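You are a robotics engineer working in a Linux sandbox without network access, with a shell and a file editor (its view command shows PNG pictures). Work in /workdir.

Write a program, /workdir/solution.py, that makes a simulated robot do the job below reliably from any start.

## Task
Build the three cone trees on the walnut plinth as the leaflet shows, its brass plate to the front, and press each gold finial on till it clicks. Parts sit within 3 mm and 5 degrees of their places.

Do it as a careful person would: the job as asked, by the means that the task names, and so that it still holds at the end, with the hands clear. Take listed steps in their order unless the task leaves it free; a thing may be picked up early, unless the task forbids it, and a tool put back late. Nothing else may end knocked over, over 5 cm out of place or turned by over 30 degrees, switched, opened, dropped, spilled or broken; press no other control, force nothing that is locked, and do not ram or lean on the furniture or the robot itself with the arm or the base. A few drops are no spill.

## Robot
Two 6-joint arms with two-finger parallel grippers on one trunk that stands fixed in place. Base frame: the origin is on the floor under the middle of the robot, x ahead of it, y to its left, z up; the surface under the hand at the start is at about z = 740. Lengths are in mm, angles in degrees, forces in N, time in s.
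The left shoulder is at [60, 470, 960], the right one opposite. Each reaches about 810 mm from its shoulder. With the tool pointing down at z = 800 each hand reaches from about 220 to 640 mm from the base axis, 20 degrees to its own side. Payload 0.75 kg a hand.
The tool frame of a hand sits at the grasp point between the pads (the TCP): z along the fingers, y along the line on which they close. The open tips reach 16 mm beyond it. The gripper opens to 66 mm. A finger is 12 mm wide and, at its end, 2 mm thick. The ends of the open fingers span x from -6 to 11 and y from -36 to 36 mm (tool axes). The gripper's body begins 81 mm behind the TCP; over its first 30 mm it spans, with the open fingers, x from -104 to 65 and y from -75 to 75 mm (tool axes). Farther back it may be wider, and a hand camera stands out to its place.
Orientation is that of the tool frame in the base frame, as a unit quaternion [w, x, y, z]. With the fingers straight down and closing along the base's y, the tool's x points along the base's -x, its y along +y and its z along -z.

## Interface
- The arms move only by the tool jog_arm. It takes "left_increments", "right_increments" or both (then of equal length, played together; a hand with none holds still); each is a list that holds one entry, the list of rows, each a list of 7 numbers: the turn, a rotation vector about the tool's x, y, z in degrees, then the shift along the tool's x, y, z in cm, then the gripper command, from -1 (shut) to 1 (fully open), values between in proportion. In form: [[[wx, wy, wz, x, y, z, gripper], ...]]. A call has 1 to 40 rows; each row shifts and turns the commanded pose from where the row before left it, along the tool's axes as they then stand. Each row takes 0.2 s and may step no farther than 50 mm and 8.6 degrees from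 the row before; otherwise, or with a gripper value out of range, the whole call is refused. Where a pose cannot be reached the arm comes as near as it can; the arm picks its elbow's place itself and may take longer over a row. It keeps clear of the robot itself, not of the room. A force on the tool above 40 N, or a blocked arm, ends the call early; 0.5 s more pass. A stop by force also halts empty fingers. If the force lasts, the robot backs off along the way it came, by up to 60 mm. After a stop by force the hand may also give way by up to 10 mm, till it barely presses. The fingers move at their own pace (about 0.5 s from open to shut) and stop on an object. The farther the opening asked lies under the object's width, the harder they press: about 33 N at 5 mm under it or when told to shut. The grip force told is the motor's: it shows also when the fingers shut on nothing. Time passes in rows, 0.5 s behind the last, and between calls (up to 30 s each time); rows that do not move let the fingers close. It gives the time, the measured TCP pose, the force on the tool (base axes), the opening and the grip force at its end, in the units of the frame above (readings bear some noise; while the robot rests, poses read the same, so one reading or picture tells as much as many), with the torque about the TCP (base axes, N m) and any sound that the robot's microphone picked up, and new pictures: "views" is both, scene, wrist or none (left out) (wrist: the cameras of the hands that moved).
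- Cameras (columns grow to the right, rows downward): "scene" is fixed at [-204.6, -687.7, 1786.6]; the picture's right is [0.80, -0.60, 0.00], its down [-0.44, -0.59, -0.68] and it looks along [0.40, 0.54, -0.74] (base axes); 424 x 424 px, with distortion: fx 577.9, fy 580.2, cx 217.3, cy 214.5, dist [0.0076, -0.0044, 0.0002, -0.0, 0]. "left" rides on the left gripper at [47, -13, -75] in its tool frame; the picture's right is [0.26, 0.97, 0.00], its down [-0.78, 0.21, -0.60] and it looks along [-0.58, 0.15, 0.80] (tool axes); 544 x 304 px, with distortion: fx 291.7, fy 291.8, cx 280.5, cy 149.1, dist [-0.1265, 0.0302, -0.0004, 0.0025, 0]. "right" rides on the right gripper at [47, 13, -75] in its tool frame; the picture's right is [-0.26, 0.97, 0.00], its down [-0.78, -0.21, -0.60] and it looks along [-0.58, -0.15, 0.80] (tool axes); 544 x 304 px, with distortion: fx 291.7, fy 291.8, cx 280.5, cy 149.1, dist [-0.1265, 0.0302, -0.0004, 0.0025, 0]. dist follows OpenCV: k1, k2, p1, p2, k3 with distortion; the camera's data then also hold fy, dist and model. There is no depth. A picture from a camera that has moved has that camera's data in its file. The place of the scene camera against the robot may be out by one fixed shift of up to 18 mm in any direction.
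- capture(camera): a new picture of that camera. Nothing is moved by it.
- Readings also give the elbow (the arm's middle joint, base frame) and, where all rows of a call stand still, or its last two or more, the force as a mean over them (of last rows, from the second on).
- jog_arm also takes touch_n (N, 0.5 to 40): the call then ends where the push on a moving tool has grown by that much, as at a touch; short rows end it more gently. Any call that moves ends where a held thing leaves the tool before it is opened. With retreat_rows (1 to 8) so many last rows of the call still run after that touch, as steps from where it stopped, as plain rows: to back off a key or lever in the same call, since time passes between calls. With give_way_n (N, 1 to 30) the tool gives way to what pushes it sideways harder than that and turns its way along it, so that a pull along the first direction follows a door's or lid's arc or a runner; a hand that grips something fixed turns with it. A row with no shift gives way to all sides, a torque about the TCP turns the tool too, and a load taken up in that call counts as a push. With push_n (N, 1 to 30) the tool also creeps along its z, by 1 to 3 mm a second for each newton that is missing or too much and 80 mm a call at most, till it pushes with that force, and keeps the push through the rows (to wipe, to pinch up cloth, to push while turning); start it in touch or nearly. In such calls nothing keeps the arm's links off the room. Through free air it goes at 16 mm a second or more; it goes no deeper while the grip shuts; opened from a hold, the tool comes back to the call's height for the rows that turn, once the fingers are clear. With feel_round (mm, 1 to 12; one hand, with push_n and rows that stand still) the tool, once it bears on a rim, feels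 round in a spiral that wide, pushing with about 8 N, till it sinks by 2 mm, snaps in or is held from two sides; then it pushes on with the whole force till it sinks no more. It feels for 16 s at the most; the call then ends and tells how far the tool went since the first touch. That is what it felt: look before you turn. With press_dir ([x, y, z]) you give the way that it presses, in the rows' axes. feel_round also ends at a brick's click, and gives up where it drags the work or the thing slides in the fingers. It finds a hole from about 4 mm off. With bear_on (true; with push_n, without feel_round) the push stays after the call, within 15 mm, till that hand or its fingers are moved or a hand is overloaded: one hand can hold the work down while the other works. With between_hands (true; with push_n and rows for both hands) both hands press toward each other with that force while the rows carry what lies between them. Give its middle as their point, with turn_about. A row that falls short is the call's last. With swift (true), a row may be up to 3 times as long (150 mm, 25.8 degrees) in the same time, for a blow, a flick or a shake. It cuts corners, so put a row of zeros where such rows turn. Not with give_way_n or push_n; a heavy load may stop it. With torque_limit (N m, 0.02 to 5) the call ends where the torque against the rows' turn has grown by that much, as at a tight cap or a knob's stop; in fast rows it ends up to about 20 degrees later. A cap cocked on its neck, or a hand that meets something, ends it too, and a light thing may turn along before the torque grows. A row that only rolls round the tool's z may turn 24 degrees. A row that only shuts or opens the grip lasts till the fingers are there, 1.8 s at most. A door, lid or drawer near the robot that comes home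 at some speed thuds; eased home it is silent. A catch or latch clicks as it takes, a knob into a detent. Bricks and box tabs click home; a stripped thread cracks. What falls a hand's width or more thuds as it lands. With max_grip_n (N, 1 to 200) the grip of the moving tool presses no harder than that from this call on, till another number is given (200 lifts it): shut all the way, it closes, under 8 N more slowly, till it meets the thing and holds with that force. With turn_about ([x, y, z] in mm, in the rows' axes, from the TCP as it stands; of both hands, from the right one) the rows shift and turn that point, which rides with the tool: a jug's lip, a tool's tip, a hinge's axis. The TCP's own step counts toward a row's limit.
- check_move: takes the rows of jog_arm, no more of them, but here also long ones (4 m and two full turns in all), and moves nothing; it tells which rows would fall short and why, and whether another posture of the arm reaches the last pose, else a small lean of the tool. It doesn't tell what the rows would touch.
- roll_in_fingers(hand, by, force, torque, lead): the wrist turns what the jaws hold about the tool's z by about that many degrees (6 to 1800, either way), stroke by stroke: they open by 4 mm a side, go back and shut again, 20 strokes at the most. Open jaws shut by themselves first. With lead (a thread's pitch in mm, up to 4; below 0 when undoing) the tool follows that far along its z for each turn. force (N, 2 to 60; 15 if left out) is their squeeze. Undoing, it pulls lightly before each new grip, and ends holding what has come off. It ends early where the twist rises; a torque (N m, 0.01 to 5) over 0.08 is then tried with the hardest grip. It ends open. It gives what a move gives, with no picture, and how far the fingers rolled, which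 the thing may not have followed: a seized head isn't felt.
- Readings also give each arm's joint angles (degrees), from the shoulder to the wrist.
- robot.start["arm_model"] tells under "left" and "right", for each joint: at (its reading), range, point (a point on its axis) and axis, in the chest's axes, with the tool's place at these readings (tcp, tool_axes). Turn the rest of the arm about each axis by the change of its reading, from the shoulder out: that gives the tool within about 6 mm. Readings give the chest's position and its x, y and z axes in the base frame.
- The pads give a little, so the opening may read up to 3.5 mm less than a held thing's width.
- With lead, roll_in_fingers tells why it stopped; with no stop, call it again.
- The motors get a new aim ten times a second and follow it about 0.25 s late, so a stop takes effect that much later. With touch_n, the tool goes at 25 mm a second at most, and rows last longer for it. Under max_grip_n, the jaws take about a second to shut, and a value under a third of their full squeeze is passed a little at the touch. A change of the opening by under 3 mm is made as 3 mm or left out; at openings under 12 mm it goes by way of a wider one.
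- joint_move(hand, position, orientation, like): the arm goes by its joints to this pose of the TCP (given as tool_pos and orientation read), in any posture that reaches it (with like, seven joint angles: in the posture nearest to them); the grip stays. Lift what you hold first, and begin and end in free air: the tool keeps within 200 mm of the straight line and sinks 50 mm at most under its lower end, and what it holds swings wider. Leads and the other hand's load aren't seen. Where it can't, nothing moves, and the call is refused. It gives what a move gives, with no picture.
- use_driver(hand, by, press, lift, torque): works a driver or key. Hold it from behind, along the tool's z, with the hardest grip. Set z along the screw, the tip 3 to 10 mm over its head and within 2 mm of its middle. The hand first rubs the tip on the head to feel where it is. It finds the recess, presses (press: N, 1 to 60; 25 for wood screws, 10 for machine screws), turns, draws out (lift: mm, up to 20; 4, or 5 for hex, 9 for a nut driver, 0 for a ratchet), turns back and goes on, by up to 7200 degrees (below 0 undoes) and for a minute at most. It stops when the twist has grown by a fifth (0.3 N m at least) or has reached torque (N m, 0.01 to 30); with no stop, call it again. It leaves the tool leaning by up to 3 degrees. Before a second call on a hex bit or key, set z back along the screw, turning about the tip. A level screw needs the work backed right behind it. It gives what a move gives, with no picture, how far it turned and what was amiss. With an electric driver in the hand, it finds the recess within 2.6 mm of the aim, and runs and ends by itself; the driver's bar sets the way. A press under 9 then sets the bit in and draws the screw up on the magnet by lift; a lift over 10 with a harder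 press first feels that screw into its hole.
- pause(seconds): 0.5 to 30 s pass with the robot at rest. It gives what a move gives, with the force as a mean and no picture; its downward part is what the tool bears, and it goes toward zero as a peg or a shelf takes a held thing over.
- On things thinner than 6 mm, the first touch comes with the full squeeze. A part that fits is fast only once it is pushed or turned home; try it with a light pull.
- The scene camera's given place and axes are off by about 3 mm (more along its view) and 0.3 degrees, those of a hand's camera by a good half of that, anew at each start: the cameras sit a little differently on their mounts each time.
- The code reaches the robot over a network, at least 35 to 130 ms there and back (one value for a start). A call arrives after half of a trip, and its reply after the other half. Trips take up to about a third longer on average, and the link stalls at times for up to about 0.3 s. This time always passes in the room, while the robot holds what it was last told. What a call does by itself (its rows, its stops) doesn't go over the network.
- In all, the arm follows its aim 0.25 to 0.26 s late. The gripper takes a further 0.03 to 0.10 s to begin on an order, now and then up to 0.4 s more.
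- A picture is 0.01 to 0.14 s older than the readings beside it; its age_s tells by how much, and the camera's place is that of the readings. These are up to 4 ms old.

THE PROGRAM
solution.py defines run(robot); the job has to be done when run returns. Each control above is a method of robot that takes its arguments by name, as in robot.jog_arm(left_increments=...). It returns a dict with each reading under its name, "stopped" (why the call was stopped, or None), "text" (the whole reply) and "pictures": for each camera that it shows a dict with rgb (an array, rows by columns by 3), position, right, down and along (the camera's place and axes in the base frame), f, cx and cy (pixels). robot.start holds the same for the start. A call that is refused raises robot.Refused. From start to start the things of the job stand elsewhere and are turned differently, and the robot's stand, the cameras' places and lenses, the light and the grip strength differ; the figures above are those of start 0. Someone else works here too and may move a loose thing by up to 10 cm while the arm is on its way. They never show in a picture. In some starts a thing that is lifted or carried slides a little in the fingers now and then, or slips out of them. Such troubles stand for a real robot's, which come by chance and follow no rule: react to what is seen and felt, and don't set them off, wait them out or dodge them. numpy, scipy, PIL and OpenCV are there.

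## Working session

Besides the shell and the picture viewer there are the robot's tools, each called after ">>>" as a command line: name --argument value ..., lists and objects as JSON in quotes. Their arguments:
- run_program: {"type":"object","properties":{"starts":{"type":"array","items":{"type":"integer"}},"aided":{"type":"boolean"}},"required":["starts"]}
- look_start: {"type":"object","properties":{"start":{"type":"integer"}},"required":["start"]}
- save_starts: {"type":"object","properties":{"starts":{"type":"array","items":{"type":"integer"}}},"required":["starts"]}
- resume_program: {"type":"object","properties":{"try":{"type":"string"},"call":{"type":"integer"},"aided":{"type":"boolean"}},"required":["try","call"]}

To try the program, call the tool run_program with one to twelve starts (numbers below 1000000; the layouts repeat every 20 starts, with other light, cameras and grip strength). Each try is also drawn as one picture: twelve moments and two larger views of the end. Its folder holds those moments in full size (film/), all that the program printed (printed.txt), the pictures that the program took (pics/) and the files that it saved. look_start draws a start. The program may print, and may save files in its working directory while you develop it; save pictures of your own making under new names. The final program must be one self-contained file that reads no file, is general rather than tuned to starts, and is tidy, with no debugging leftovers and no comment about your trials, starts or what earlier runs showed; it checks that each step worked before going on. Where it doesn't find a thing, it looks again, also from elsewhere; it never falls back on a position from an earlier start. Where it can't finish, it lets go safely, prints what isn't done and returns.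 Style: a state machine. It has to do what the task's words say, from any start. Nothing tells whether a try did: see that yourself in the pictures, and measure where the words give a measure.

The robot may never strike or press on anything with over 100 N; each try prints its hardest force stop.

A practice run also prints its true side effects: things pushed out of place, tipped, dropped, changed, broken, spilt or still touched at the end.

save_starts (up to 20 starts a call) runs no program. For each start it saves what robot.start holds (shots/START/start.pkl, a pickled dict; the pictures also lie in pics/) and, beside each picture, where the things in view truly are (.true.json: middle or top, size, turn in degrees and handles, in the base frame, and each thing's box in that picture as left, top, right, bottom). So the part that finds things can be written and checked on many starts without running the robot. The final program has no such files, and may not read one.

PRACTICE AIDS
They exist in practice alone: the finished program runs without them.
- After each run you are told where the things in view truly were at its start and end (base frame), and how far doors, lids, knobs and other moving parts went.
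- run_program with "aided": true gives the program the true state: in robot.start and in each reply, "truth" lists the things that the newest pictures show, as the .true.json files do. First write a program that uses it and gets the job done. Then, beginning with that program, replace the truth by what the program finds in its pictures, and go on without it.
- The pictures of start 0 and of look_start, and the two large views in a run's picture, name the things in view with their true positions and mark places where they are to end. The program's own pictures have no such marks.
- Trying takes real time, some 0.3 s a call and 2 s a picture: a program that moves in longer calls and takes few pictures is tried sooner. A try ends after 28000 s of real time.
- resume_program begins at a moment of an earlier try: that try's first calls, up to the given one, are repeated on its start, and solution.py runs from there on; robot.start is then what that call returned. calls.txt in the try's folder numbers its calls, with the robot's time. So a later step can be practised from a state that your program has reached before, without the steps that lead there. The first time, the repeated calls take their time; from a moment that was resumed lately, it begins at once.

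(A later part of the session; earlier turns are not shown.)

>>> run_program --starts '[115,117,118,119,101,103,105,112]' --aided true

```text
start 115: the program ran to its end; ended at 1501 s after 1126 calls; force stops 0; side effects: none; picture: runs/039_start115/film.png
truly, at the start (base frame, mm): medium rod middle [540.0, -30.0, 832.0], turned -90.0 degrees; wooden spool middle [323.0, 129.0, 763.0], turned 0.0 degrees; medium disc middle [290.0, 285.0, 756.0], turned -90.0 degrees; striped tree cone middle [406.0, -226.0, 796.0], turned -99.0 degrees; daisy collar middle [540.0, 365.0, 756.0], turned -133.0 degrees; long rod middle [540.0, 110.0, 842.0], turned -90.0 degrees; wooden spool middle [280.0, 70.0, 763.0], turned -90.0 degrees; large disc middle [523.0, 258.0, 756.0], turned -117.0 degrees; paisley tree cone middle [537.0, -238.0, 806.0], turned 38.0 degrees; daisy collar middle [433.0, 477.0, 756.0], turned 19.0 degrees; short rod middle [540.0, 40.0, 822.0], turned -90.0 degrees; wooden spool middle [316.0, -69.0, 763.0], turned 38.0 degrees; small disc middle [414.0, 315.0, 756.0], turned -98.0 degrees; brocade tree cone middle [290.0, -215.0, 786.0], turned 50.0 degrees; daisy collar middle [337.0, 456.0, 756.0], turned -7.0 degrees; gold finial middle [495.0, -330.0, 761.0], turned -90.0 degrees
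truly, at the end (base frame, mm): wooden spool middle [405.0, 40.0, 791.0], turned 53.0 degrees; medium disc middle [406.0, 146.0, 818.0], turned -151.0 degrees; striped tree cone middle [406.0, 145.0, 861.0], turned -165.0 degrees; daisy collar middle [404.0, -65.0, 843.0], turned 131.0 degrees; wooden spool middle [405.0, -65.0, 791.0], turned -96.0 degrees; large disc middle [406.0, 40.0, 818.0], turned -178.0 degrees; paisley tree cone middle [406.0, 41.0, 871.0], turned 32.0 degrees; daisy collar middle [406.0, 41.0, 883.0], turned -88.0 degrees; wooden spool middle [406.0, 145.0, 791.0], turned 98.0 degrees; small disc middle [405.0, -65.0, 818.0], turned -158.0 degrees; brocade tree cone middle [404.0, -65.0, 851.0], turned -4.0 degrees; daisy collar middle [406.0, 145.0, 863.0], turned -145.0 degrees; gold finial middle [405.0, 40.0, 948.0], turned -99.0 degrees; gold finial middle [405.0, -65.0, 908.0], turned -116.0 degrees; gold finial middle [406.0, 146.0, 928.0], turned -174.0 degrees
trouble: the fingers missed the small disc
trouble: the small disc has slid in the fingers
built [6, 6, 6] calls 1126 cpu 78 MB 330

start 117: the program ran to its end; ended at 1448 s after 1054 calls; force stops 0; side effects: none; picture: runs/039_start117/film.png
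truly, at the start (base frame, mm): medium rod middle [490.0, -80.0, 832.0], turned -90.0 degrees; wooden spool middle [258.0, 80.0, 763.0], turned -2.0 degrees; medium disc middle [266.0, 207.0, 756.0], turned 93.0 degrees; striped tree cone middle [353.0, -285.0, 796.0], turned 127.0 degrees; daisy collar middle [305.0, 310.0, 756.0], turned -127.0 degrees; long rod middle [490.0, 60.0, 842.0], turned -90.0 degrees; wooden spool middle [460.0, 103.0, 763.0], turned -153.0 degrees; large disc middle [472.0, 214.0, 756.0], turned -34.0 degrees; paisley tree cone middle [480.0, -291.0, 806.0], turned -121.0 degrees; daisy collar middle [277.0, 431.0, 756.0], turned -77.0 degrees; short rod middle [490.0, -10.0, 822.0], turned -90.0 degrees; wooden spool middle [251.0, -115.0, 763.0], turned 160.0 degrees; small disc middle [459.0, 445.0, 755.0], turned 124.0 degrees; brocade tree cone middle [240.0, -265.0, 786.0], turned 50.0 degrees; daisy collar middle [366.0, 222.0, 756.0], turned 7.0 degrees; gold finial middle [445.0, -380.0, 761.0], turned -90.0 degrees
truly, at the end (base frame, mm): wooden spool middle [355.0, -117.0, 791.0], turned -1.0 degrees; striped tree cone middle [353.0, 93.0, 861.0], turned -110.0 degrees; daisy collar middle [353.0, 93.0, 863.0], turned 173.0 degrees; paisley tree cone middle [355.0, -13.0, 871.0], turned -55.0 degrees; gold finial middle [354.0, 93.0, 928.0], turned 157.0 degrees; gold finial middle [355.0, -12.0, 948.0], turned 121.0 degrees
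trouble: the brocade cone is no longer where it was
built [6, 6, 6] calls 1054 cpu 77 MB 339

start 118: the program ran to its end; ended at 1524 s after 1089 calls; force stops 0; side effects: none; picture: runs/039_start118/film.png
truly, at the start (base frame, mm): medium rod middle [540.0, -180.0, 832.0], turned -90.0 degrees; wooden spool middle [298.0, -12.0, 763.0], turned -123.0 degrees; medium disc middle [290.0, 135.0, 756.0], turned -90.0 degrees; striped tree cone middle [390.0, -354.0, 796.0], turned 175.0 degrees; daisy collar middle [512.0, 317.0, 756.0], turned 101.0 degrees; long rod middle [540.0, -40.0, 842.0], turned -90.0 degrees; wooden spool middle [306.0, -213.0, 763.0], turned -20.0 degrees; large disc middle [535.0, 174.0, 756.0], turned -83.0 degrees; paisley tree cone middle [538.0, -356.0, 806.0], turned -34.0 degrees; daisy collar middle [422.0, 292.0, 756.0], turned -70.0 degrees; short rod middle [540.0, -110.0, 822.0], turned -90.0 degrees; wooden spool middle [280.0, -150.0, 763.0], turned -90.0 degrees; small disc middle [379.0, 178.0, 756.0], turned 127.0 degrees; brocade tree cone middle [290.0, -365.0, 786.0], turned 50.0 degrees; daisy collar middle [328.0, 283.0, 756.0], turned 131.0 degrees; gold finial middle [495.0, -480.0, 761.0], turned -90.0 degrees
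truly, at the end (base frame, mm): wooden spool middle [402.0, -110.0, 791.0], turned -27.0 degrees; medium disc middle [403.0, -6.0, 818.0], turned -112.0 degrees; striped tree cone middle [403.0, -5.0, 861.0], turned -120.0 degrees; daisy collar middle [402.0, -111.0, 883.0], turned -24.0 degrees; wooden spool middle [401.0, -215.0, 791.0], turned -6.0 degrees; large disc middle [402.0, -111.0, 818.0], turned -4.0 degrees; paisley tree cone middle [402.0, -111.0, 871.0], turned 14.0 degrees; daisy collar middle [403.0, -5.0, 862.0], turned -56.0 degrees; wooden spool middle [403.0, -5.0, 791.0], turned -93.0 degrees; small disc middle [400.0, -215.0, 818.0], turned 58.0 degrees; brocade tree cone middle [400.0, -214.0, 851.0], turned 104.0 degrees; daisy collar middle [400.0, -214.0, 843.0], turned 107.0 degrees; gold finial middle [403.0, -6.0, 928.0], turned 7.0 degrees; gold finial middle [400.0, -215.0, 908.0], turned -14.0 degrees; gold finial middle [402.0, -110.0, 948.0], turned -144.0 degrees
trouble: the spool is no longer where it was
built [6, 6, 6] calls 1089 cpu 80 MB 321

start 119: the program ran to its end; ended at 1494 s after 1136 calls; force stops 0; side effects: none; picture: runs/039_start119/film.png
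truly, at the start (base frame, mm): medium rod middle [540.0, -130.0, 832.0], turned -90.0 degrees; wooden spool middle [537.0, 109.0, 763.0], turned -38.0 degrees; medium disc middle [290.0, 185.0, 756.0], turned -90.0 degrees; striped tree cone middle [405.0, -315.0, 796.0], turned -90.0 degrees; daisy collar middle [545.0, 331.0, 756.0], turned -127.0 degrees; long rod middle [540.0, 10.0, 842.0], turned -90.0 degrees; large disc middle [540.0, 195.0, 756.0], turned -72.0 degrees; paisley tree cone middle [525.0, -315.0, 806.0], turned -20.0 degrees; daisy collar middle [422.0, 355.0, 756.0], turned 135.0 degrees; short rod middle [540.0, -60.0, 822.0], turned -90.0 degrees; wooden spool middle [313.0, -140.0, 763.0], turned -33.0 degrees; small disc middle [393.0, 253.0, 756.0], turned -45.0 degrees; brocade tree cone middle [290.0, -315.0, 786.0], turned 50.0 degrees; daisy collar middle [313.0, 370.0, 756.0], turned 155.0 degrees; gold finial middle [481.0, -417.0, 757.0], turned -177.0 degrees; gold finial middle [405.0, -430.0, 761.0], turned -90.0 degrees
truly, at the end (base frame, mm): medium disc middle [405.0, 45.0, 818.0], turned -150.0 degrees; striped tree cone middle [406.0, 45.0, 861.0], turned -134.0 degrees; daisy collar middle [406.0, 45.0, 863.0], turned 169.0 degrees; wooden spool middle [406.0, -165.0, 791.0], turned -109.0 degrees; large disc middle [406.0, -61.0, 818.0], turned -144.0 degrees; paisley tree cone middle [405.0, -60.0, 871.0], turned 2.0 degrees; daisy collar middle [406.0, -165.0, 843.0], turned 54.0 degrees; small disc middle [406.0, -165.0, 818.0], turned -110.0 degrees; brocade tree cone middle [406.0, -165.0, 851.0], turned 14.0 degrees; daisy collar middle [405.0, -60.0, 883.0], turned 13.0 degrees; gold finial middle [405.0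, 45.0, 928.0], turned 162.0 degrees; gold finial middle [406.0, -165.0, 908.0], turned -97.0 degrees; gold finial middle [406.0, -61.0, 948.0], turned 159.0 degrees
trouble: the spool is no longer where it was
built [6, 6, 6] calls 1136 cpu 80 MB 328

start 101: the program ran to its end; ended at 1460 s after 1089 calls; force stops 0; side effects: none; picture: runs/039_start101/film.png
truly, at the start (base frame, mm): medium rod middle [540.0, -180.0, 832.0], turned -90.0 degrees; wooden spool middle [300.0, 63.0, 763.0], turned 36.0 degrees; medium disc middle [290.0, 135.0, 756.0], turned -90.0 degrees; striped tree cone middle [396.0, -339.0, 796.0], turned 51.0 degrees; daisy collar middle [522.0, 321.0, 756.0], turned -114.0 degrees; long rod middle [540.0, -40.0, 842.0], turned -90.0 degrees; wooden spool middle [497.0, -162.0, 763.0], turned 142.0 degrees; large disc middle [547.0, 199.0, 756.0], turned 17.0 degrees; paisley tree cone middle [525.0, -365.0, 806.0], turned -20.0 degrees; daisy collar middle [351.0, 335.0, 756.0], turned 63.0 degrees; short rod middle [540.0, -110.0, 822.0], turned -90.0 degrees; small disc middle [410.0, 175.0, 756.0], turned 44.0 degrees; brocade tree cone middle [290.0, -365.0, 786.0], turned 50.0 degrees; daisy collar middle [540.0, 107.0, 756.0], turned -8.0 degrees; gold finial middle [483.0, -479.0, 757.0], turned 51.0 degrees; gold finial middle [406.0, -464.0, 757.0], turned -63.0 degrees
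truly, at the end (base frame, mm): wooden spool middle [403.0, -5.0, 791.0], turned 30.0 degrees; medium disc middle [403.0, -6.0, 818.0], turned -114.0 degrees; striped tree cone middle [403.0, -6.0, 861.0], turned 111.0 degrees; daisy collar middle [403.0, -6.0, 863.0], turned -94.0 degrees; wooden spool middle [404.0, -215.0, 791.0], turned -152.0 degrees; large disc middle [405.0, -110.0, 818.0], turned 88.0 degrees; paisley tree cone middle [404.0, -111.0, 871.0], turned 13.0 degrees; daisy collar middle [403.0, -214.0, 843.0], turned 48.0 degrees; wooden spool middle [404.0, -110.0, 791.0], turned 62.0 degrees; small disc middle [403.0, -215.0, 818.0], turned -21.0 degrees; brocade tree cone middle [403.0, -214.0, 851.0], turned 77.0 degrees; daisy collar middle [404.0, -111.0, 883.0], turned 3.0 degrees; gold finial middle [403.0, -5.0, 928.0], turned 53.0 degrees; gold finial middle [404.0, -110.0, 948.0], turned 64.0 degrees; gold finial middle [403.0, -215.0, 908.0], turned -9.0 degrees
trouble: the paisley cone did not go all the way down
built [6, 6, 6] calls 1089 cpu 85 MB 333

start 103: the program ran to its end; ended at 1422 s after 1104 calls; force stops 0; side effects: none; picture: runs/039_start103/film.png
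truly, at the start (base frame, mm): medium rod middle [590.0, -80.0, 832.0], turned -90.0 degrees; wooden spool middle [598.0, 172.0, 763.0], turned 2.0 degrees; medium disc middle [340.0, 235.0, 756.0], turned -90.0 degrees; striped tree cone middle [455.0, -265.0, 796.0], turned -90.0 degrees; daisy collar middle [555.0, 360.0, 756.0], turned -90.0 degrees; long rod middle [590.0, 60.0, 842.0], turned -90.0 degrees; wooden spool middle [373.0, 168.0, 763.0], turned 89.0 degrees; large disc middle [606.0, 250.0, 756.0], turned 75.0 degrees; paisley tree cone middle [578.0, -285.0, 806.0], turned 120.0 degrees; daisy collar middle [466.0, 390.0, 756.0], turned -45.0 degrees; short rod middle [590.0, -10.0, 822.0], turned -90.0 degrees; wooden spool middle [504.0, 193.0, 763.0], turned 157.0 degrees; small disc middle [473.0, 267.0, 756.0], turned -73.0 degrees; brocade tree cone middle [364.0, -281.0, 786.0], turned -2.0 degrees; daisy collar middle [369.0, 333.0, 756.0], turned -2.0 degrees; gold finial middle [545.0, -380.0, 761.0], turned -90.0 degrees
truly, at the end (base frame, mm): wooden spool middle [450.0, 97.0, 791.0], turned 0.0 degrees; medium disc middle [450.0, 98.0, 818.0], turned -138.0 degrees; striped tree cone middle [449.0, 97.0, 861.0], turned 13.0 degrees; daisy collar middle [452.0, -9.0, 883.0], turned -162.0 degrees; large disc middle [452.0, -9.0, 818.0], turned 34.0 degrees; paisley tree cone middle [452.0, -9.0, 871.0], turned 173.0 degrees; daisy collar middle [449.0, 97.0, 863.0], turned -165.0 degrees; wooden spool middle [453.0, -114.0, 791.0], turned -113.0 degrees; small disc middle [453.0, -113.0, 818.0], turned -162.0 degrees; brocade tree cone middle [453.0, -113.0, 851.0], turned 52.0 degrees; daisy collar middle [453.0, -113.0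, 843.0], turned -104.0 degrees; gold finial middle [452.0, -9.0, 948.0], turned -19.0 degrees; gold finial middle [450.0, 98.0, 928.0], turned 146.0 degrees; gold finial middle [452.0, -114.0, 908.0], turned -2.0 degrees
trouble: the long rod did not go all the way down
built [6, 6, 6] calls 1104 cpu 64 MB 312

start 105: the program ran to its end; ended at 1206 s after 927 calls; force stops 0; side effects: none; picture: runs/039_start105/film.png
truly, at the start (base frame, mm): medium rod middle [490.0, -30.0, 832.0], turned -90.0 degrees; wooden spool middle [462.0, -107.0, 763.0], turned -128.0 degrees; medium disc middle [240.0, 285.0, 756.0], turned -90.0 degrees; striped tree cone middle [355.0, -215.0, 796.0], turned -90.0 degrees; daisy collar middle [523.0, 427.0, 756.0], turned -9.0 degrees; long rod middle [490.0, 110.0, 842.0], turned -90.0 degrees; wooden spool middle [468.0, 190.0, 763.0], turned -71.0 degrees; large disc middle [480.0, 309.0, 756.0], turned 28.0 degrees; paisley tree cone middle [485.0, -243.0, 806.0], turned -136.0 degrees; daisy collar middle [372.0, 473.0, 756.0], turned -124.0 degrees; short rod middle [490.0, 40.0, 822.0], turned -90.0 degrees; wooden spool middle [248.0, -41.0, 763.0], turned 17.0 degrees; small disc middle [371.0, 324.0, 756.0], turned -120.0 degrees; brocade tree cone middle [268.0, -223.0, 786.0], turned -124.0 degrees; daisy collar middle [265.0, 412.0, 756.0], turned -102.0 degrees; gold finial middle [337.0, -336.0, 757.0], turned 6.0 degrees
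truly, at the end (base frame, mm): medium disc middle [355.0, 144.0, 818.0], turned -34.0 degrees; striped tree cone middle [356.0, 144.0, 861.0], turned -154.0 degrees; daisy collar middle [356.0, 144.0, 863.0], turned -53.0 degrees; wooden spool middle [355.0, 144.0, 791.0], turned -105.0 degrees; large disc middle [356.0, 39.0, 818.0], turned -60.0 degrees; paisley tree cone middle [356.0, 39.0, 871.0], turned -135.0 degrees; daisy collar middle [356.0, 39.0, 883.0], turned 127.0 degrees; small disc middle [356.0, -66.0, 818.0], turned 143.0 degrees; brocade tree cone middle [357.0, -67.0, 851.0], turned -165.0 degrees; daisy collar middle [357.0, -67.0, 843.0], turned 101.0 degrees; gold finial middle [355.0, 39.0, 948.0], turned -96.0 degrees; gold finial middle [356.0, 145.0, 928.0], turned 163.0 degrees; gold finial middle [356.0, -67.0, 908.0], turned -146.0 degrees
built [6, 6, 6] calls 927 cpu 58 MB 328

start 112: the program ran to its end; ended at 1202 s after 899 calls; force stops 0; side effects: none; picture: runs/039_start112/film.png
truly, at the start (base frame, mm): medium rod middle [490.0, -80.0, 832.0], turned -90.0 degrees; wooden spool middle [230.0, 90.0, 763.0], turned -90.0 degrees; medium disc middle [270.0, 209.0, 756.0], turned 106.0 degrees; striped tree cone middle [355.0, -265.0, 796.0], turned -90.0 degrees; daisy collar middle [472.0, 365.0, 756.0], turned -176.0 degrees; long rod middle [490.0, 60.0, 842.0], turned -90.0 degrees; wooden spool middle [446.0, -37.0, 763.0], turned 155.0 degrees; large disc middle [508.0, 269.0, 756.0], turned -21.0 degrees; paisley tree cone middle [475.0, -265.0, 806.0], turned -20.0 degrees; daisy collar middle [368.0, 428.0, 756.0], turned -28.0 degrees; short rod middle [490.0, -10.0, 822.0],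 turned -90.0 degrees; wooden spool middle [274.0, -41.0, 763.0], turned 87.0 degrees; small disc middle [378.0, 206.0, 756.0], turned -101.0 degrees; brocade tree cone middle [240.0, -265.0, 786.0], turned 50.0 degrees; daisy collar middle [267.0, 398.0, 756.0], turned -171.0 degrees; gold finial middle [432.0, -371.0, 757.0], turned -52.0 degrees
truly, at the end (base frame, mm): medium disc middle [354.0, 94.0, 818.0], turned 158.0 degrees; striped tree cone middle [354.0, 95.0, 861.0], turned 25.0 degrees; daisy collar middle [353.0, -11.0, 883.0], turned 123.0 degrees; large disc middle [354.0, -11.0, 818.0], turned -100.0 degrees; paisley tree cone middle [353.0, -11.0, 871.0], turned -13.0 degrees; daisy collar middle [354.0, 95.0, 863.0], turned -143.0 degrees; brocade tree cone middle [354.0, -117.0, 851.0], turned 116.0 degrees; daisy collar middle [354.0, -117.0, 843.0], turned 32.0 degrees; gold finial middle [354.0, 94.0, 928.0], turned 125.0 degrees; gold finial middle [355.0, -117.0, 908.0], turned 23.0 degrees; gold finial middle [355.0, -10.0, 948.0], turned 65.0 degrees
built [6, 6, 6] calls 899 cpu 59 MB 336
```

```bash
cd /workdir; ls; cat build.sh; wc -l src/*; ls runs 2>/dev/null | tail
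```

```text
__pycache__
build.sh
dev
pics
resume.sh
runs
shots
solution.py
src
start0
tmp
tools_m.py
#!/bin/bash
cd /workdir; cat src/*.py > solution.py; [ "$1" = final ] || cat dev/wrap.py >> solution.py; python3 -m py_compile solution.py && python3 -m pyflakes solution.py 2>/dev/null | head
    89 src/10_geometry.py
    93 src/20_arm.py
    32 src/25_gripper.py
    97 src/30_view.py
    97 src/35_shape.py
   134 src/37_parts.py
   114 src/40_fit.py
    44 src/42_holes.py
   126 src/44_calibrate.py
   244 src/46_find.py
   172 src/50_hand.py
   270 src/55_scene.py
   119 src/60_plan.py
   108 src/65_hold.py
   526 src/70_job.py
  2265 total
038_start104
038_start76
039_start101
039_start103
039_start105
039_start112
039_start115
039_start117
039_start118
039_start119
```

```bash
cd /workdir; cat src/70_job.py
```

```text
# ----------------------------------------------------------------------------- the job

# Poses of the right hand (azimuth, lean, x, y, z); the left hand's are their mirror images.
PARK = (0, 0, 280, -480, 1070)
SURVEY = [(10, -10, 240, -470, 1040), (0, -20, 330, -310, 1070), (-70, -10, 480, -160, 1020),
          (20, -10, 220, -130, 1040), (60, 0, 280, -140, 1070), (60, -10, 310, -210, 1070),
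          (90, -10, 300, -160, 1040), (120, -40, 350, -140, 1040), (120, 0, 460, -160, 1040),
          (90, 0, 470, -500, 1070), (110, -20, 300, -500, 1020)]
SHOW, WATCH = (45, 35, 345, -20, 1020), (45, 35, 255, -70, 1095)
SURVEY_PLAY = np.array([25, 8, 45, 45, 20])
# Parts with much play are centred while they still hang free, and slide the last bit by themselves.
LET_GO_OVER_SEAT = {"cone": 1.5, "collar": 5.0}
RELAY_COST = 7.0
MOST_TROUBLES = 16
MOST_PRESSES = 3
MOST_TOURS = 3
MOST_NUDGES = 14
NUDGE_FROM = 2.0
TOLERANCE = 3.0
SIDES = ("right", "middle", "left")


def posture(kin, azimuth, lean, x, y, z):
    return kin.joints(attitude(kin.side * azimuth, lean), np.array([x, kin.side * y, z], float))


@dataclasses.dataclass
class Move:
    """A part's way: which hand takes it and how, and to which tree or resting pose it goes."""

    hand: Hand
    part: Part
    rot: np.ndarray
    opening: float
    tree: int = None
    rest: Pose = None
    near: np.ndarray = None
    views: list = None
    failures: int = 0
    at_tree: bool = False


class Job:
    """The state machine: each state is a method that returns the next."""

    def __init__(self, robot):
        self.hands = [Hand(robot, "left"), Hand(robot, "right")]
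        self.scene = self.move = self.hold = None
        self.troubles = self.nudges = 0
        self.relays = self.tours = 0  # Both count from the last change to a tree.
        self.askew = []
        self.presses = [0, 0, 0]
        self.rng = np.random.default_rng(0)

    def run(self):
        state = self.calibrate
        while state is not None:
            try:
                state = state()
            except Trouble as trouble:
                print("trouble:", trouble)
                self.troubles += 1
                state = self.recover if self.troubles <= MOST_TROUBLES + 4 else self.abandon if self.hold else None
        self.report()

    def report(self):
        """Prints what is not done."""
        trees = self.scene.trees if self.scene else [[], [], []]
        for tree, (side, parts) in enumerate(zip(SIDES, trees)):
            if len(parts) < len(LEAFLET):
                print(f"not done: the {side} tree lacks", ", ".join(step[tree].name for step in LEAFLET[len(parts):]))
            elif tree not in self.scene.clicked:
                print(f"not done: the {side} tree's finial has not clicked")
        for tree, part in self.scene.askew(TOLERANCE) if self.scene else []:
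            print(f"not done: the {SIDES[tree]} tree's {part.kind.name} stands off its place")

    # ------------------------------------------------------------------------- getting about

    def other(self, hand):
        return self.hands[hand is self.hands[0]]

    def obstacles(self, hand, parked=True):
        other = self.other(hand)
        q = posture(other.kin, *PARK) if parked else other.q
        return (self.scene.things() if self.scene else []) + ROBOT_BODY + arm_blocks(other.kin, q)

    def load_of(self, hand):
        return self.hold.load if self.hold and self.hold.hand is hand else None

    def space(self, hand):
        return Space(hand.kin, self.obstacles(hand, parked=False), hand.opening, self.load_of(hand))

    def look(self, hand):
        return self.hold.look() if self.load_of(hand) else hand.look()

    def go(self, hand, q):
        if np.abs(q - hand.q).max() < 2:
            return
        for margin in (20, 10, 4):
            corners = self.space(hand).route(hand.q, q, margin)
            if corners is not None:
                return hand.travel(corners)
        raise Trouble(f"no free way for the {hand.name} hand")

    def park(self, hand):
        self.go(hand, posture(hand.kin, *PARK))

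    def tour(self, look):
        """What look gives at each hand's survey poses, which shift after a tour in vain."""
        sights = []
        for hand in self.hands:
            self.park(hand)
        for hand in self.hands:
            for pose in SURVEY:
                shifts = self.rng.uniform(-1, 1, (8, 5)) * SURVEY_PLAY * min(self.tours, 1)
                options = [q for q in (posture(hand.kin, *(pose + shift)) for shift in shifts) if not np.isnan(q).any()]
                options = [q for q in options if self.space(hand).room(q[None])[0] > 24]
                if options:
                    self.go(hand, options[0])
                    sights.append((hand, look(hand)))
            self.park(hand)
        self.tours += 1
        return sights

    def look_round(self, hand, marks, near, ignoring):
        """Views of some marks from two sides, taken close to a posture."""
        views = []
        self.park(self.other(hand))
        for q in vantages(self.space(hand), hand.view.from_tool(), marks, near, ignoring + [self.scene.plinth], self.rng):
            self.go(hand, q)
            views.append(self.look(hand))
        return views

    def gauge(self, hold):
        """Has the other hand see from the side how a rod sits in the fingers: its foot may be out of its own hand's sight."""
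        hand, other = hold.hand, self.other(hold.hand)
        self.go(hand, posture(hand.kin, *SHOW))
        self.go(other, posture(other.kin, *WATCH))
        other.set_opening(FULL_OPENING)
        own, side = hand.look(), other.look()
        side.screens += own.screens
        pose, support = fit_pose(hold.kind.shape, hold.pose(), [own, side], (3, 3, 3, 4, 4, 0), hold.kind.grip)
        if support > LEAST_SUPPORT["rod"]:
            hold.gripped = pose.within(*own.tool)
        self.park(other)
        hold.look()

    def come_before(self, move):
        self.park(self.other(move.hand))
        place = grip_pose(self.scene, move.part, move.rot)[0]
        self.go(move.hand, move.hand.joints(move.rot, place - STAND_OFF * move.rot[:, 2]))
        move.hand.set_opening(move.opening)

    def close_on(self, move):
        """Comes down on a part and closes the fingers."""
        hand, part, rot = move.hand, move.part, move.rot
        place = grip_pose(self.scene, part, rot)[0]
        for up, back in ((0.7, 18), (1, 0), (0.4, 0), (0, 0)):
            hand.slide(rot, place + up * DESCENT * UP - back * rot[:, 2])
        hand.settle(rot, place, 2.0, 2)
        hand.set_opening(0, rest=5, max_grip_n=part.kind.force)
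        hold = Hold(hand, part)
        if not hold.firm():
            raise Trouble(f"the fingers missed the {part.kind.name}")
        return hold

    def let_go(self, move):
        """Opens the fingers and draws back."""
        move.hand.relax()
        move.hand.set_opening(move.part.kind.opening, rest=3)
        self.hold = None
        rot, pos = move.hand.pose()
        move.hand.slide(rot, pos - STAND_OFF * rot[:, 2], rest=1)

    # ------------------------------------------------------------------------- planning

    def hover(self, hand, load, seat, entry):
        """The tool's rotation for bringing a load into a pose, and the posture in which it hangs over the entry."""
        cost, rot = best_seating(hand.kin, self.obstacles(hand), load, seat, entry, least=0.5)
        if cost == np.inf:
            raise Trouble(f"no room to put the {load.kind.name} in its place")
        return rot, hand.joints(rot, entry + HOVER * UP - rot @ load.pose.foot)

    def resting_place(self, hand, load, lying, onward=lambda part: 0.0):
        """The best free pose on the board to leave a load in; onward gives the cost of going on from there."""
        board, kind, things = self.scene.board, load.kind, self.obstacles(hand)
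        least, best = np.inf, None
        for x, y, azimuth, drop in self.rng.uniform((-150, -330, 0, -20), (150, 330, 360, 9), (400 if lying else 150, 4)):
            drop = max(drop, 0)
            spot = board.middle + board.rot @ [x, y, 4 + drop]
            left = Part(kind, kind.lying(spot, azimuth) if lying else Pose(spot))
            if gaps(left.surface(), things).min() > 22:
                cost = best_seating(hand.kin, things, load, left.pose, left.pose.foot)[0] + 3 * drop
                cost += onward(left) if cost < least else 0
                if cost < least:
                    least, best = cost, left.pose
        if best is None:
            raise Trouble(f"no spot to put the {kind.name} down")
        return best

    def plan_move(self, parts, kinds):
        """The easiest of the moves that take loose parts to the trees, directly or by way of the board."""
        scene, ways = self.scene, list(itertools.product(self.hands, LEANS))

        def picks_of(part, numbers):
            return [best_pick(hand.kin, self.obstacles(hand), scene, part, lean) for hand, lean in (ways[i] for i in numbers)]

        def seat_cost(tree, hand, lean):
            things = [thing for thing in self.obstacles(hand) if thing not in parts]
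            cost = best_seating(hand.kin, things, planned_load(kinds[tree], lean), *scene.way_onto(tree))[0]
            return cost + abs(lean - LEANS[0]) / 12

        picks = {part: picks_of(part, range(len(ways))) for part in parts}
        pick_costs = {part: np.array([pick[0] for pick in picks[part]]) for part in parts}
        seat_costs = {tree: np.array([seat_cost(tree, *way) for way in ways]) for tree in kinds}
        pairs = [(part, tree) for part in parts for tree, kind in kinds.items()
                 if part.kind.name == kind.name and scene.threaded_on(part) in (None, tree)]
        direct = {(part, tree): (pick_costs[part] + seat_costs[tree]).min() for part, tree in pairs}
        relayed = {(part, tree): pick_costs[part].min() + seat_costs[tree].min() + RELAY_COST * 3 ** self.relays
                   + 50 * (part.kind.role == "rod" and part.stands()) for part, tree in pairs}
        costs = {pair: min(direct[pair], relayed[pair], 200) for pair in pairs}
        orders = itertools.permutations(parts + [None] * (len(kinds) - len(parts)))
        order = min(orders, key=lambda order: sum(costs.get(pair, 1000) for pair in zip(order, kinds)))
        part, tree = min(zip(order, kinds), key=lambda pair: costs.get(pair, 1000) - 100 * (
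            pair in costs and scene.threaded_on(pair[0]) is not None))
        if costs.get((part, tree), 200) == 200:
            raise Trouble(f"no {kinds[tree].role} can be reached")
        part.kind = kinds[tree]
        if direct[part, tree] <= relayed[part, tree]:
            way = (pick_costs[part] + seat_costs[tree]).argmin()
            return Move(ways[way][0], part, *picks[part][way][1:], tree=tree)
        lying = not part.stands() or part.kind.role == "rod"
        way, takers = pick_costs[part].argmin(), np.argsort(seat_costs[tree])[:8 if lying else 2]
        move = Move(ways[way][0], part, *picks[part][way][1:])
        move.rest = self.resting_place(move.hand, self.coming_load(move), lying, lambda left: min(
            pick[0] + seat_costs[tree][i] for i, pick in zip(takers, picks_of(left, takers))))
        self.relays += 1
        return move

    def coming_load(self, move):
        return Part(move.part.kind, move.part.pose.within(move.rot, grip_pose(self.scene, move.part, move.rot)[0]))

    def plan_press(self, tree):
        finial = self.scene.trees[tree][-1]
        ways = [best_press(hand.kin, self.obstacles(hand), finial) for hand in self.hands]
        way = np.argmin([cost for cost, _ in ways])
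        if ways[way][0] == np.inf:
            raise Trouble("a finial cannot be reached")
        return Move(self.hands[way], finial, ways[way][1], FULL_OPENING, tree=tree)

    def plan_nudge(self, tree, part):
        ways = list(itertools.product(self.hands, LEANS))
        picks = [best_pick(hand.kin, self.obstacles(hand), self.scene, part, lean) for hand, lean in ways]
        way = np.argmin([pick[0] + lean / 30 for pick, (_, lean) in zip(picks, ways)])
        if picks[way][0] == np.inf:
            raise Trouble(f"a {part.kind.name} cannot be reached")
        return Move(ways[way][0], part, *picks[way][1:], tree=tree)

    # ------------------------------------------------------------------------- states

    def calibrate(self):
        """Looks the table over, finds the arms' errors from those pictures, and then the parts."""
        pictures = self.tour(Hand.picture)
        for hand in self.hands:
            hand.fix_mount()
        for hand in self.hands:
            hand.kin.cal = CAL_START.copy()
        views = [HandView(picture, hand.kin, hand.opening) for hand, picture in pictures]
        holes = Calibration(views).solve()
        for (hand, _), view in zip(pictures, views):
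            hand.view = view
        self.scene = Scene(holes, Plan(views, *TABLE_AREA))
        return self.choose

    def survey(self):
        """Looks the table over again."""
        scene, move, held = self.scene, self.move, self.hold and self.hold.load
        plan = Plan([view for _, view in self.tour(self.look)], *TABLE_AREA)
        scene.see_trees(plan)
        scene.take_stock(plan, held)
        if held:
            return self.carry
        lost = move and move.at_tree and scene.missing(move.part.kind.role)
        return self.inspect if lost and self.tours < MOST_TOURS else self.choose

    def choose(self):
        """Picks the next move of the leaflet's present step."""
        scene, kinds = self.scene, self.scene.wanted()
        self.move = None
        for tree, parts in enumerate(scene.trees):
            if len(parts) == len(LEAFLET) and tree not in scene.clicked and self.presses[tree] < MOST_PRESSES:
                self.presses[tree] += 1
                self.move = self.plan_press(tree)
                return self.press
        if not kinds:
            return self.review
        role = next(iter(kinds.values())).role
        if role == "cone" and len(kinds) == 3 and not self.tours:
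            return self.survey  # The close fits may have shifted the plinth.
        parts = [part for part in scene.loose if part.kind.role == role]
        if len(parts) < len(kinds) and self.tours < (2 if parts else MOST_TOURS):
            raise Trouble(f"a {role} was not found")
        if not parts:
            return self.finish
        self.move = self.plan_move(parts, kinds)
        in_the_way = scene.threaded_on(self.move.part) is not None
        return self.approach if self.move.tree is None or in_the_way else self.sight

    def sight(self):
        """Measures the top of the tree from two sides, with the hand that is going to work there."""
        scene, move, hand, tree = self.scene, self.move, self.move.hand, self.move.tree
        seat, top = scene.way_onto(tree)
        move.near = self.hover(hand, self.load_of(hand) or self.coming_load(move), seat, top)[1]
        marks = top + np.vstack([[0, 0, 0], 11 * RING[::8]] + [[0, 0, 7], [0, 0, -12], [0, 0, -22]] * bool(scene.trees[tree]))
        move.views = self.look_round(hand, marks, move.near, scene.trees[tree])
        scene.see_top(tree, move.views)
        return self.mate if self.hold else self.approach

    def approach(self):
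        """Brings the hand before the part and measures it from there."""
        hand, part = self.move.hand, self.move.part
        self.come_before(self.move)
        spread = (2, 2, 0.5, 0.5, 0.5, 0) if part.stands() else (2, 2, 0.5, 1, 1, 4)
        pose, support = fit_pose(part.kind.shape, part.pose, [hand.look()], spread, part.kind.grip)
        if support < LEAST_SUPPORT[part.kind.role]:
            raise Trouble(f"the {part.kind.name} is no longer where it was")
        part.pose = pose
        return self.grasp

    def grasp(self):
        """Takes the part and lifts it."""
        scene, part, hold = self.scene, self.move.part, self.close_on(self.move)
        scene.loose.remove(part)
        self.hold, foot, tree = hold, hold.pose().foot, scene.threaded_on(part)
        if tree is not None:
            hold.rise(max(scene.way_onto(tree)[1][2] + HOVER, foot[2] + 10))
        elif part.kind.role == "rod" and part.stands():
            hold.rise(foot[2] + LIFT)
        else:
            hold.move(foot + LIFT * UP, step=8.0)
        return self.carry

    def carry(self):
        """Sees how the part sits in the fingers."""
        move, hold, before = self.move, self.hold, self.hold.gripped
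        hold.look()
        if not hold.firm():
            raise Trouble(f"the {hold.kind.name} has slipped")
        if hold.kind.role == "rod" and (move.failures or hold.gripped is not before):
            self.gauge(hold)
        return self.leave if move.tree is None else self.mate if move.views else self.sight

    def mate(self):
        """Threads the part onto its tree and lowers it."""
        scene, hold, hand, tree = self.scene, self.hold, self.hold.hand, self.move.tree
        role = hold.kind.role
        hold.rot, q = self.hover(hand, hold.load, *scene.way_onto(tree))
        self.go(hand, q)
        self.move.at_tree, hand.clicked = True, False
        view = hold.check()
        if role == "finial":
            scene.see_top(tree, self.move.views + [view])
        seat, entry = scene.way_onto(tree)
        end = seat.foot + LET_GO_OVER_SEAT.get(role, 0) * UP
        if role in LET_GO_OVER_SEAT:
            start = entry + 5 * UP
            hold.move(start)
        else:
            start = hold.enter(entry)
        if role in ("spool", "disc"):
            start = hold.enter(entry - TENON_LENGTH * UP)
        if role == "finial":
            hold.sink(start, start - 3 * UP, 2.5, 2)
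        elif hold.set_down(start, end) > (12 if role == "rod" else 5):
            raise Trouble(f"the {hold.kind.name} did not go all the way down")
        if role in LET_GO_OVER_SEAT:
            hold.centre(end)
        return self.release

    def leave(self):
        """Puts the part down on the board, or a rod back into the rack."""
        hold, rest = self.hold, self.move.rest
        slot = hold.kind.role == "rod" and rest.axis[2] > 0.7
        entry = rest.foot + 25 * slot * UP
        hold.rot, q = self.hover(hold.hand, hold.load, rest, entry)
        self.go(hold.hand, q)
        hold.check(rest.axis)
        hold.set_down(hold.enter(entry) if slot else entry + HOVER * UP, rest.foot)
        return self.release

    def release(self):
        """Lets the part go."""
        move = self.move
        self.let_go(move)
        if move.tree is not None:
            return self.inspect
        self.scene.loose.append(Part(move.part.kind, move.rest))
        return self.choose

    def inspect(self):
        """Looks whether the part sits on its tree as it should; in doubt also from other sides."""
        scene, move, hand, tree, kind = self.scene, self.move, self.move.hand, self.move.tree, self.move.part.kind
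        loose = [part for part in scene.loose if part is not move.part]
        supposed = [Part(kind, pose) for pose in scene.places_on(tree, kind)]
        scene.loose, views = loose + supposed, [hand.look()]
        part = scene.see_placed(tree, kind, views)
        if not (part and scene.sits(tree, part, views)):
            middle = (part or supposed[0]).pose.at(kind.grip)
            marks = middle + np.vstack([[0, 0, 0], kind.width / 2 * RING[::8], 35 * UP * (kind.role == "cone")])
            views += self.look_round(hand, marks, move.near, scene.trees[tree] + supposed)
            part = scene.see_placed(tree, kind, views)
        scene.loose = loose
        if part is None:
            raise Trouble(f"the {kind.name} is not on its tree")
        if not scene.sits(tree, part, views):
            scene.loose.append(part)
            self.troubles += 1
            return self.choose if self.troubles <= MOST_TROUBLES else self.finish
        scene.trees[tree].append(part)
        if kind.role == "finial" and hand.clicked:
            scene.clicked.add(tree)
        self.relays = self.tours = 0
        return self.choose

    def press(self):
        """Presses a finial home with the palm."""
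        scene, move, hand, finial, rot = self.scene, self.move, self.move.hand, self.move.part, self.move.rot
        self.park(self.other(hand))
        move.near = hand.joints(rot, press_pose(finial, rot) - PRESS_STAND_OFF * rot[:, 2])
        self.go(hand, move.near)
        hand.set_opening(move.opening)
        scene.loose.append(scene.trees[move.tree].pop())
        move.at_tree, hand.clicked = True, False
        finial.pose, support = fit_pose(FINIAL, finial.pose, [hand.look()], (2.5, 2.5, 1, 1, 1, 0), BALL)
        if support > LEAST_SUPPORT["finial"]:
            place = press_pose(finial, rot)
            upright = place + (scene.holes[move.tree] - finial.middle()) * [1, 1, 0]
            for above in (18, 13, 8):
                hand.slide(rot, place + above * UP)
            hand.slide(rot, (place + upright) / 2 + 3 * UP)
            hand.bear_down(rot, upright, PALM)
            hand.slide(rot, upright + 14 * UP, step=4.0)
            hand.slide(rot, place - PRESS_STAND_OFF * rot[:, 2], rest=1)
        return self.inspect

    def review(self):
        """Has the finished trees surveyed, and what stands off its hole straightened, till nothing does."""
        if not self.tours:
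            return self.survey
        self.askew = self.scene.askew(NUDGE_FROM)
        return self.straighten if self.askew and self.nudges < MOST_NUDGES else self.finish

    def straighten(self):
        """Takes hold of a cone or finial on its tree and brings it right over the hole."""
        tree, part = self.askew.pop(0)
        self.nudges, self.tours = self.nudges + 1, 0
        self.move = self.plan_nudge(tree, part)
        self.come_before(self.move)
        hold = self.close_on(self.move)
        hold.centre(self.scene.holes[tree] * [1, 1, 0] + (hold.pose().foot[2] + 1) * UP)
        self.let_go(self.move)
        return self.straighten if self.askew else self.review

    def back_off(self, hand):
        """Takes a hand straight out of where it works: up if it holds a part, else open and backward."""
        hand.send([], rest=3)
        if self.hold and not self.hold.firm():
            self.hold = None
        if self.hold is None:
            hand.set_opening(self.move.opening, rest=3)
        rot, pos = hand.pose()
        close = self.space(hand).room(hand.q[None])[0] < 12
        if close and self.hold:
            self.hold.rot, foot = rot, self.hold.pose().foot
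            tree = self.scene.threaded_on(Part(self.hold.kind, self.hold.pose()))
            clear = BOARD_TOP + LIFT if tree is None else self.scene.way_onto(tree)[1][2] + HOVER
            self.hold.rise(max(clear, foot[2] + 5))
        elif close:
            hand.slide(rot, pos - STAND_OFF * rot[:, 2])
        rot, pos = hand.pose()
        shifts = np.array([up * UP - back * rot[:, 2] for up in (110, 70) for back in (0, 40, 80)])
        _, gap = self.space(hand).along(rot, pos + np.linspace(0.25, 1, 4)[:, None] * shifts[:, None])
        if pos[2] < 900 and gap.max() > 8 and self.hold is None:
            hand.slide(rot, pos + shifts[np.argmax(gap > 8)], step=20.0)

    def recover(self):
        """Gets clear after a trouble, and then tries again, puts the part down or looks about."""
        move, last = self.move, self.troubles > MOST_TROUBLES
        if self.hold and move.at_tree and move.hand.clicked:
            return self.release
        if move:
            self.back_off(move.hand)
            move.failures, move.views = move.failures + 1, None
        if self.hold and (last or move.failures > 2):
            part, rod = move.part, self.hold.kind.role == "rod"
            if rod and part.stands() and self.scene.threaded_on(part) is None:
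                move.rest = part.pose
            else:
                move.rest = self.resting_place(move.hand, self.hold.load, rod or not part.stands())
            move.tree, move.at_tree = None, False
            return self.carry
        if last:
            return self.finish
        if self.hold and move.failures == 1:
            return self.carry
        return self.survey if self.scene else self.calibrate

    def abandon(self):
        """Lowers a part that could not be put anywhere till it bears on something, and lets it go there."""
        hold, hand = self.hold, self.hold.hand
        height = self.space(hand).measure(hand.q[None])[1][0] - TABLE_TOP
        self.hold, hold.rot, foot = None, hand.pose()[0], hold.pose().foot
        with contextlib.suppress(Trouble):
            hold.sink(foot, foot - height * UP, 8, 2)
        self.let_go(self.move)
        return self.finish

    def finish(self):
        for hand in self.hands:
            self.park(hand)


def run(robot):
    Job(robot).run()
```

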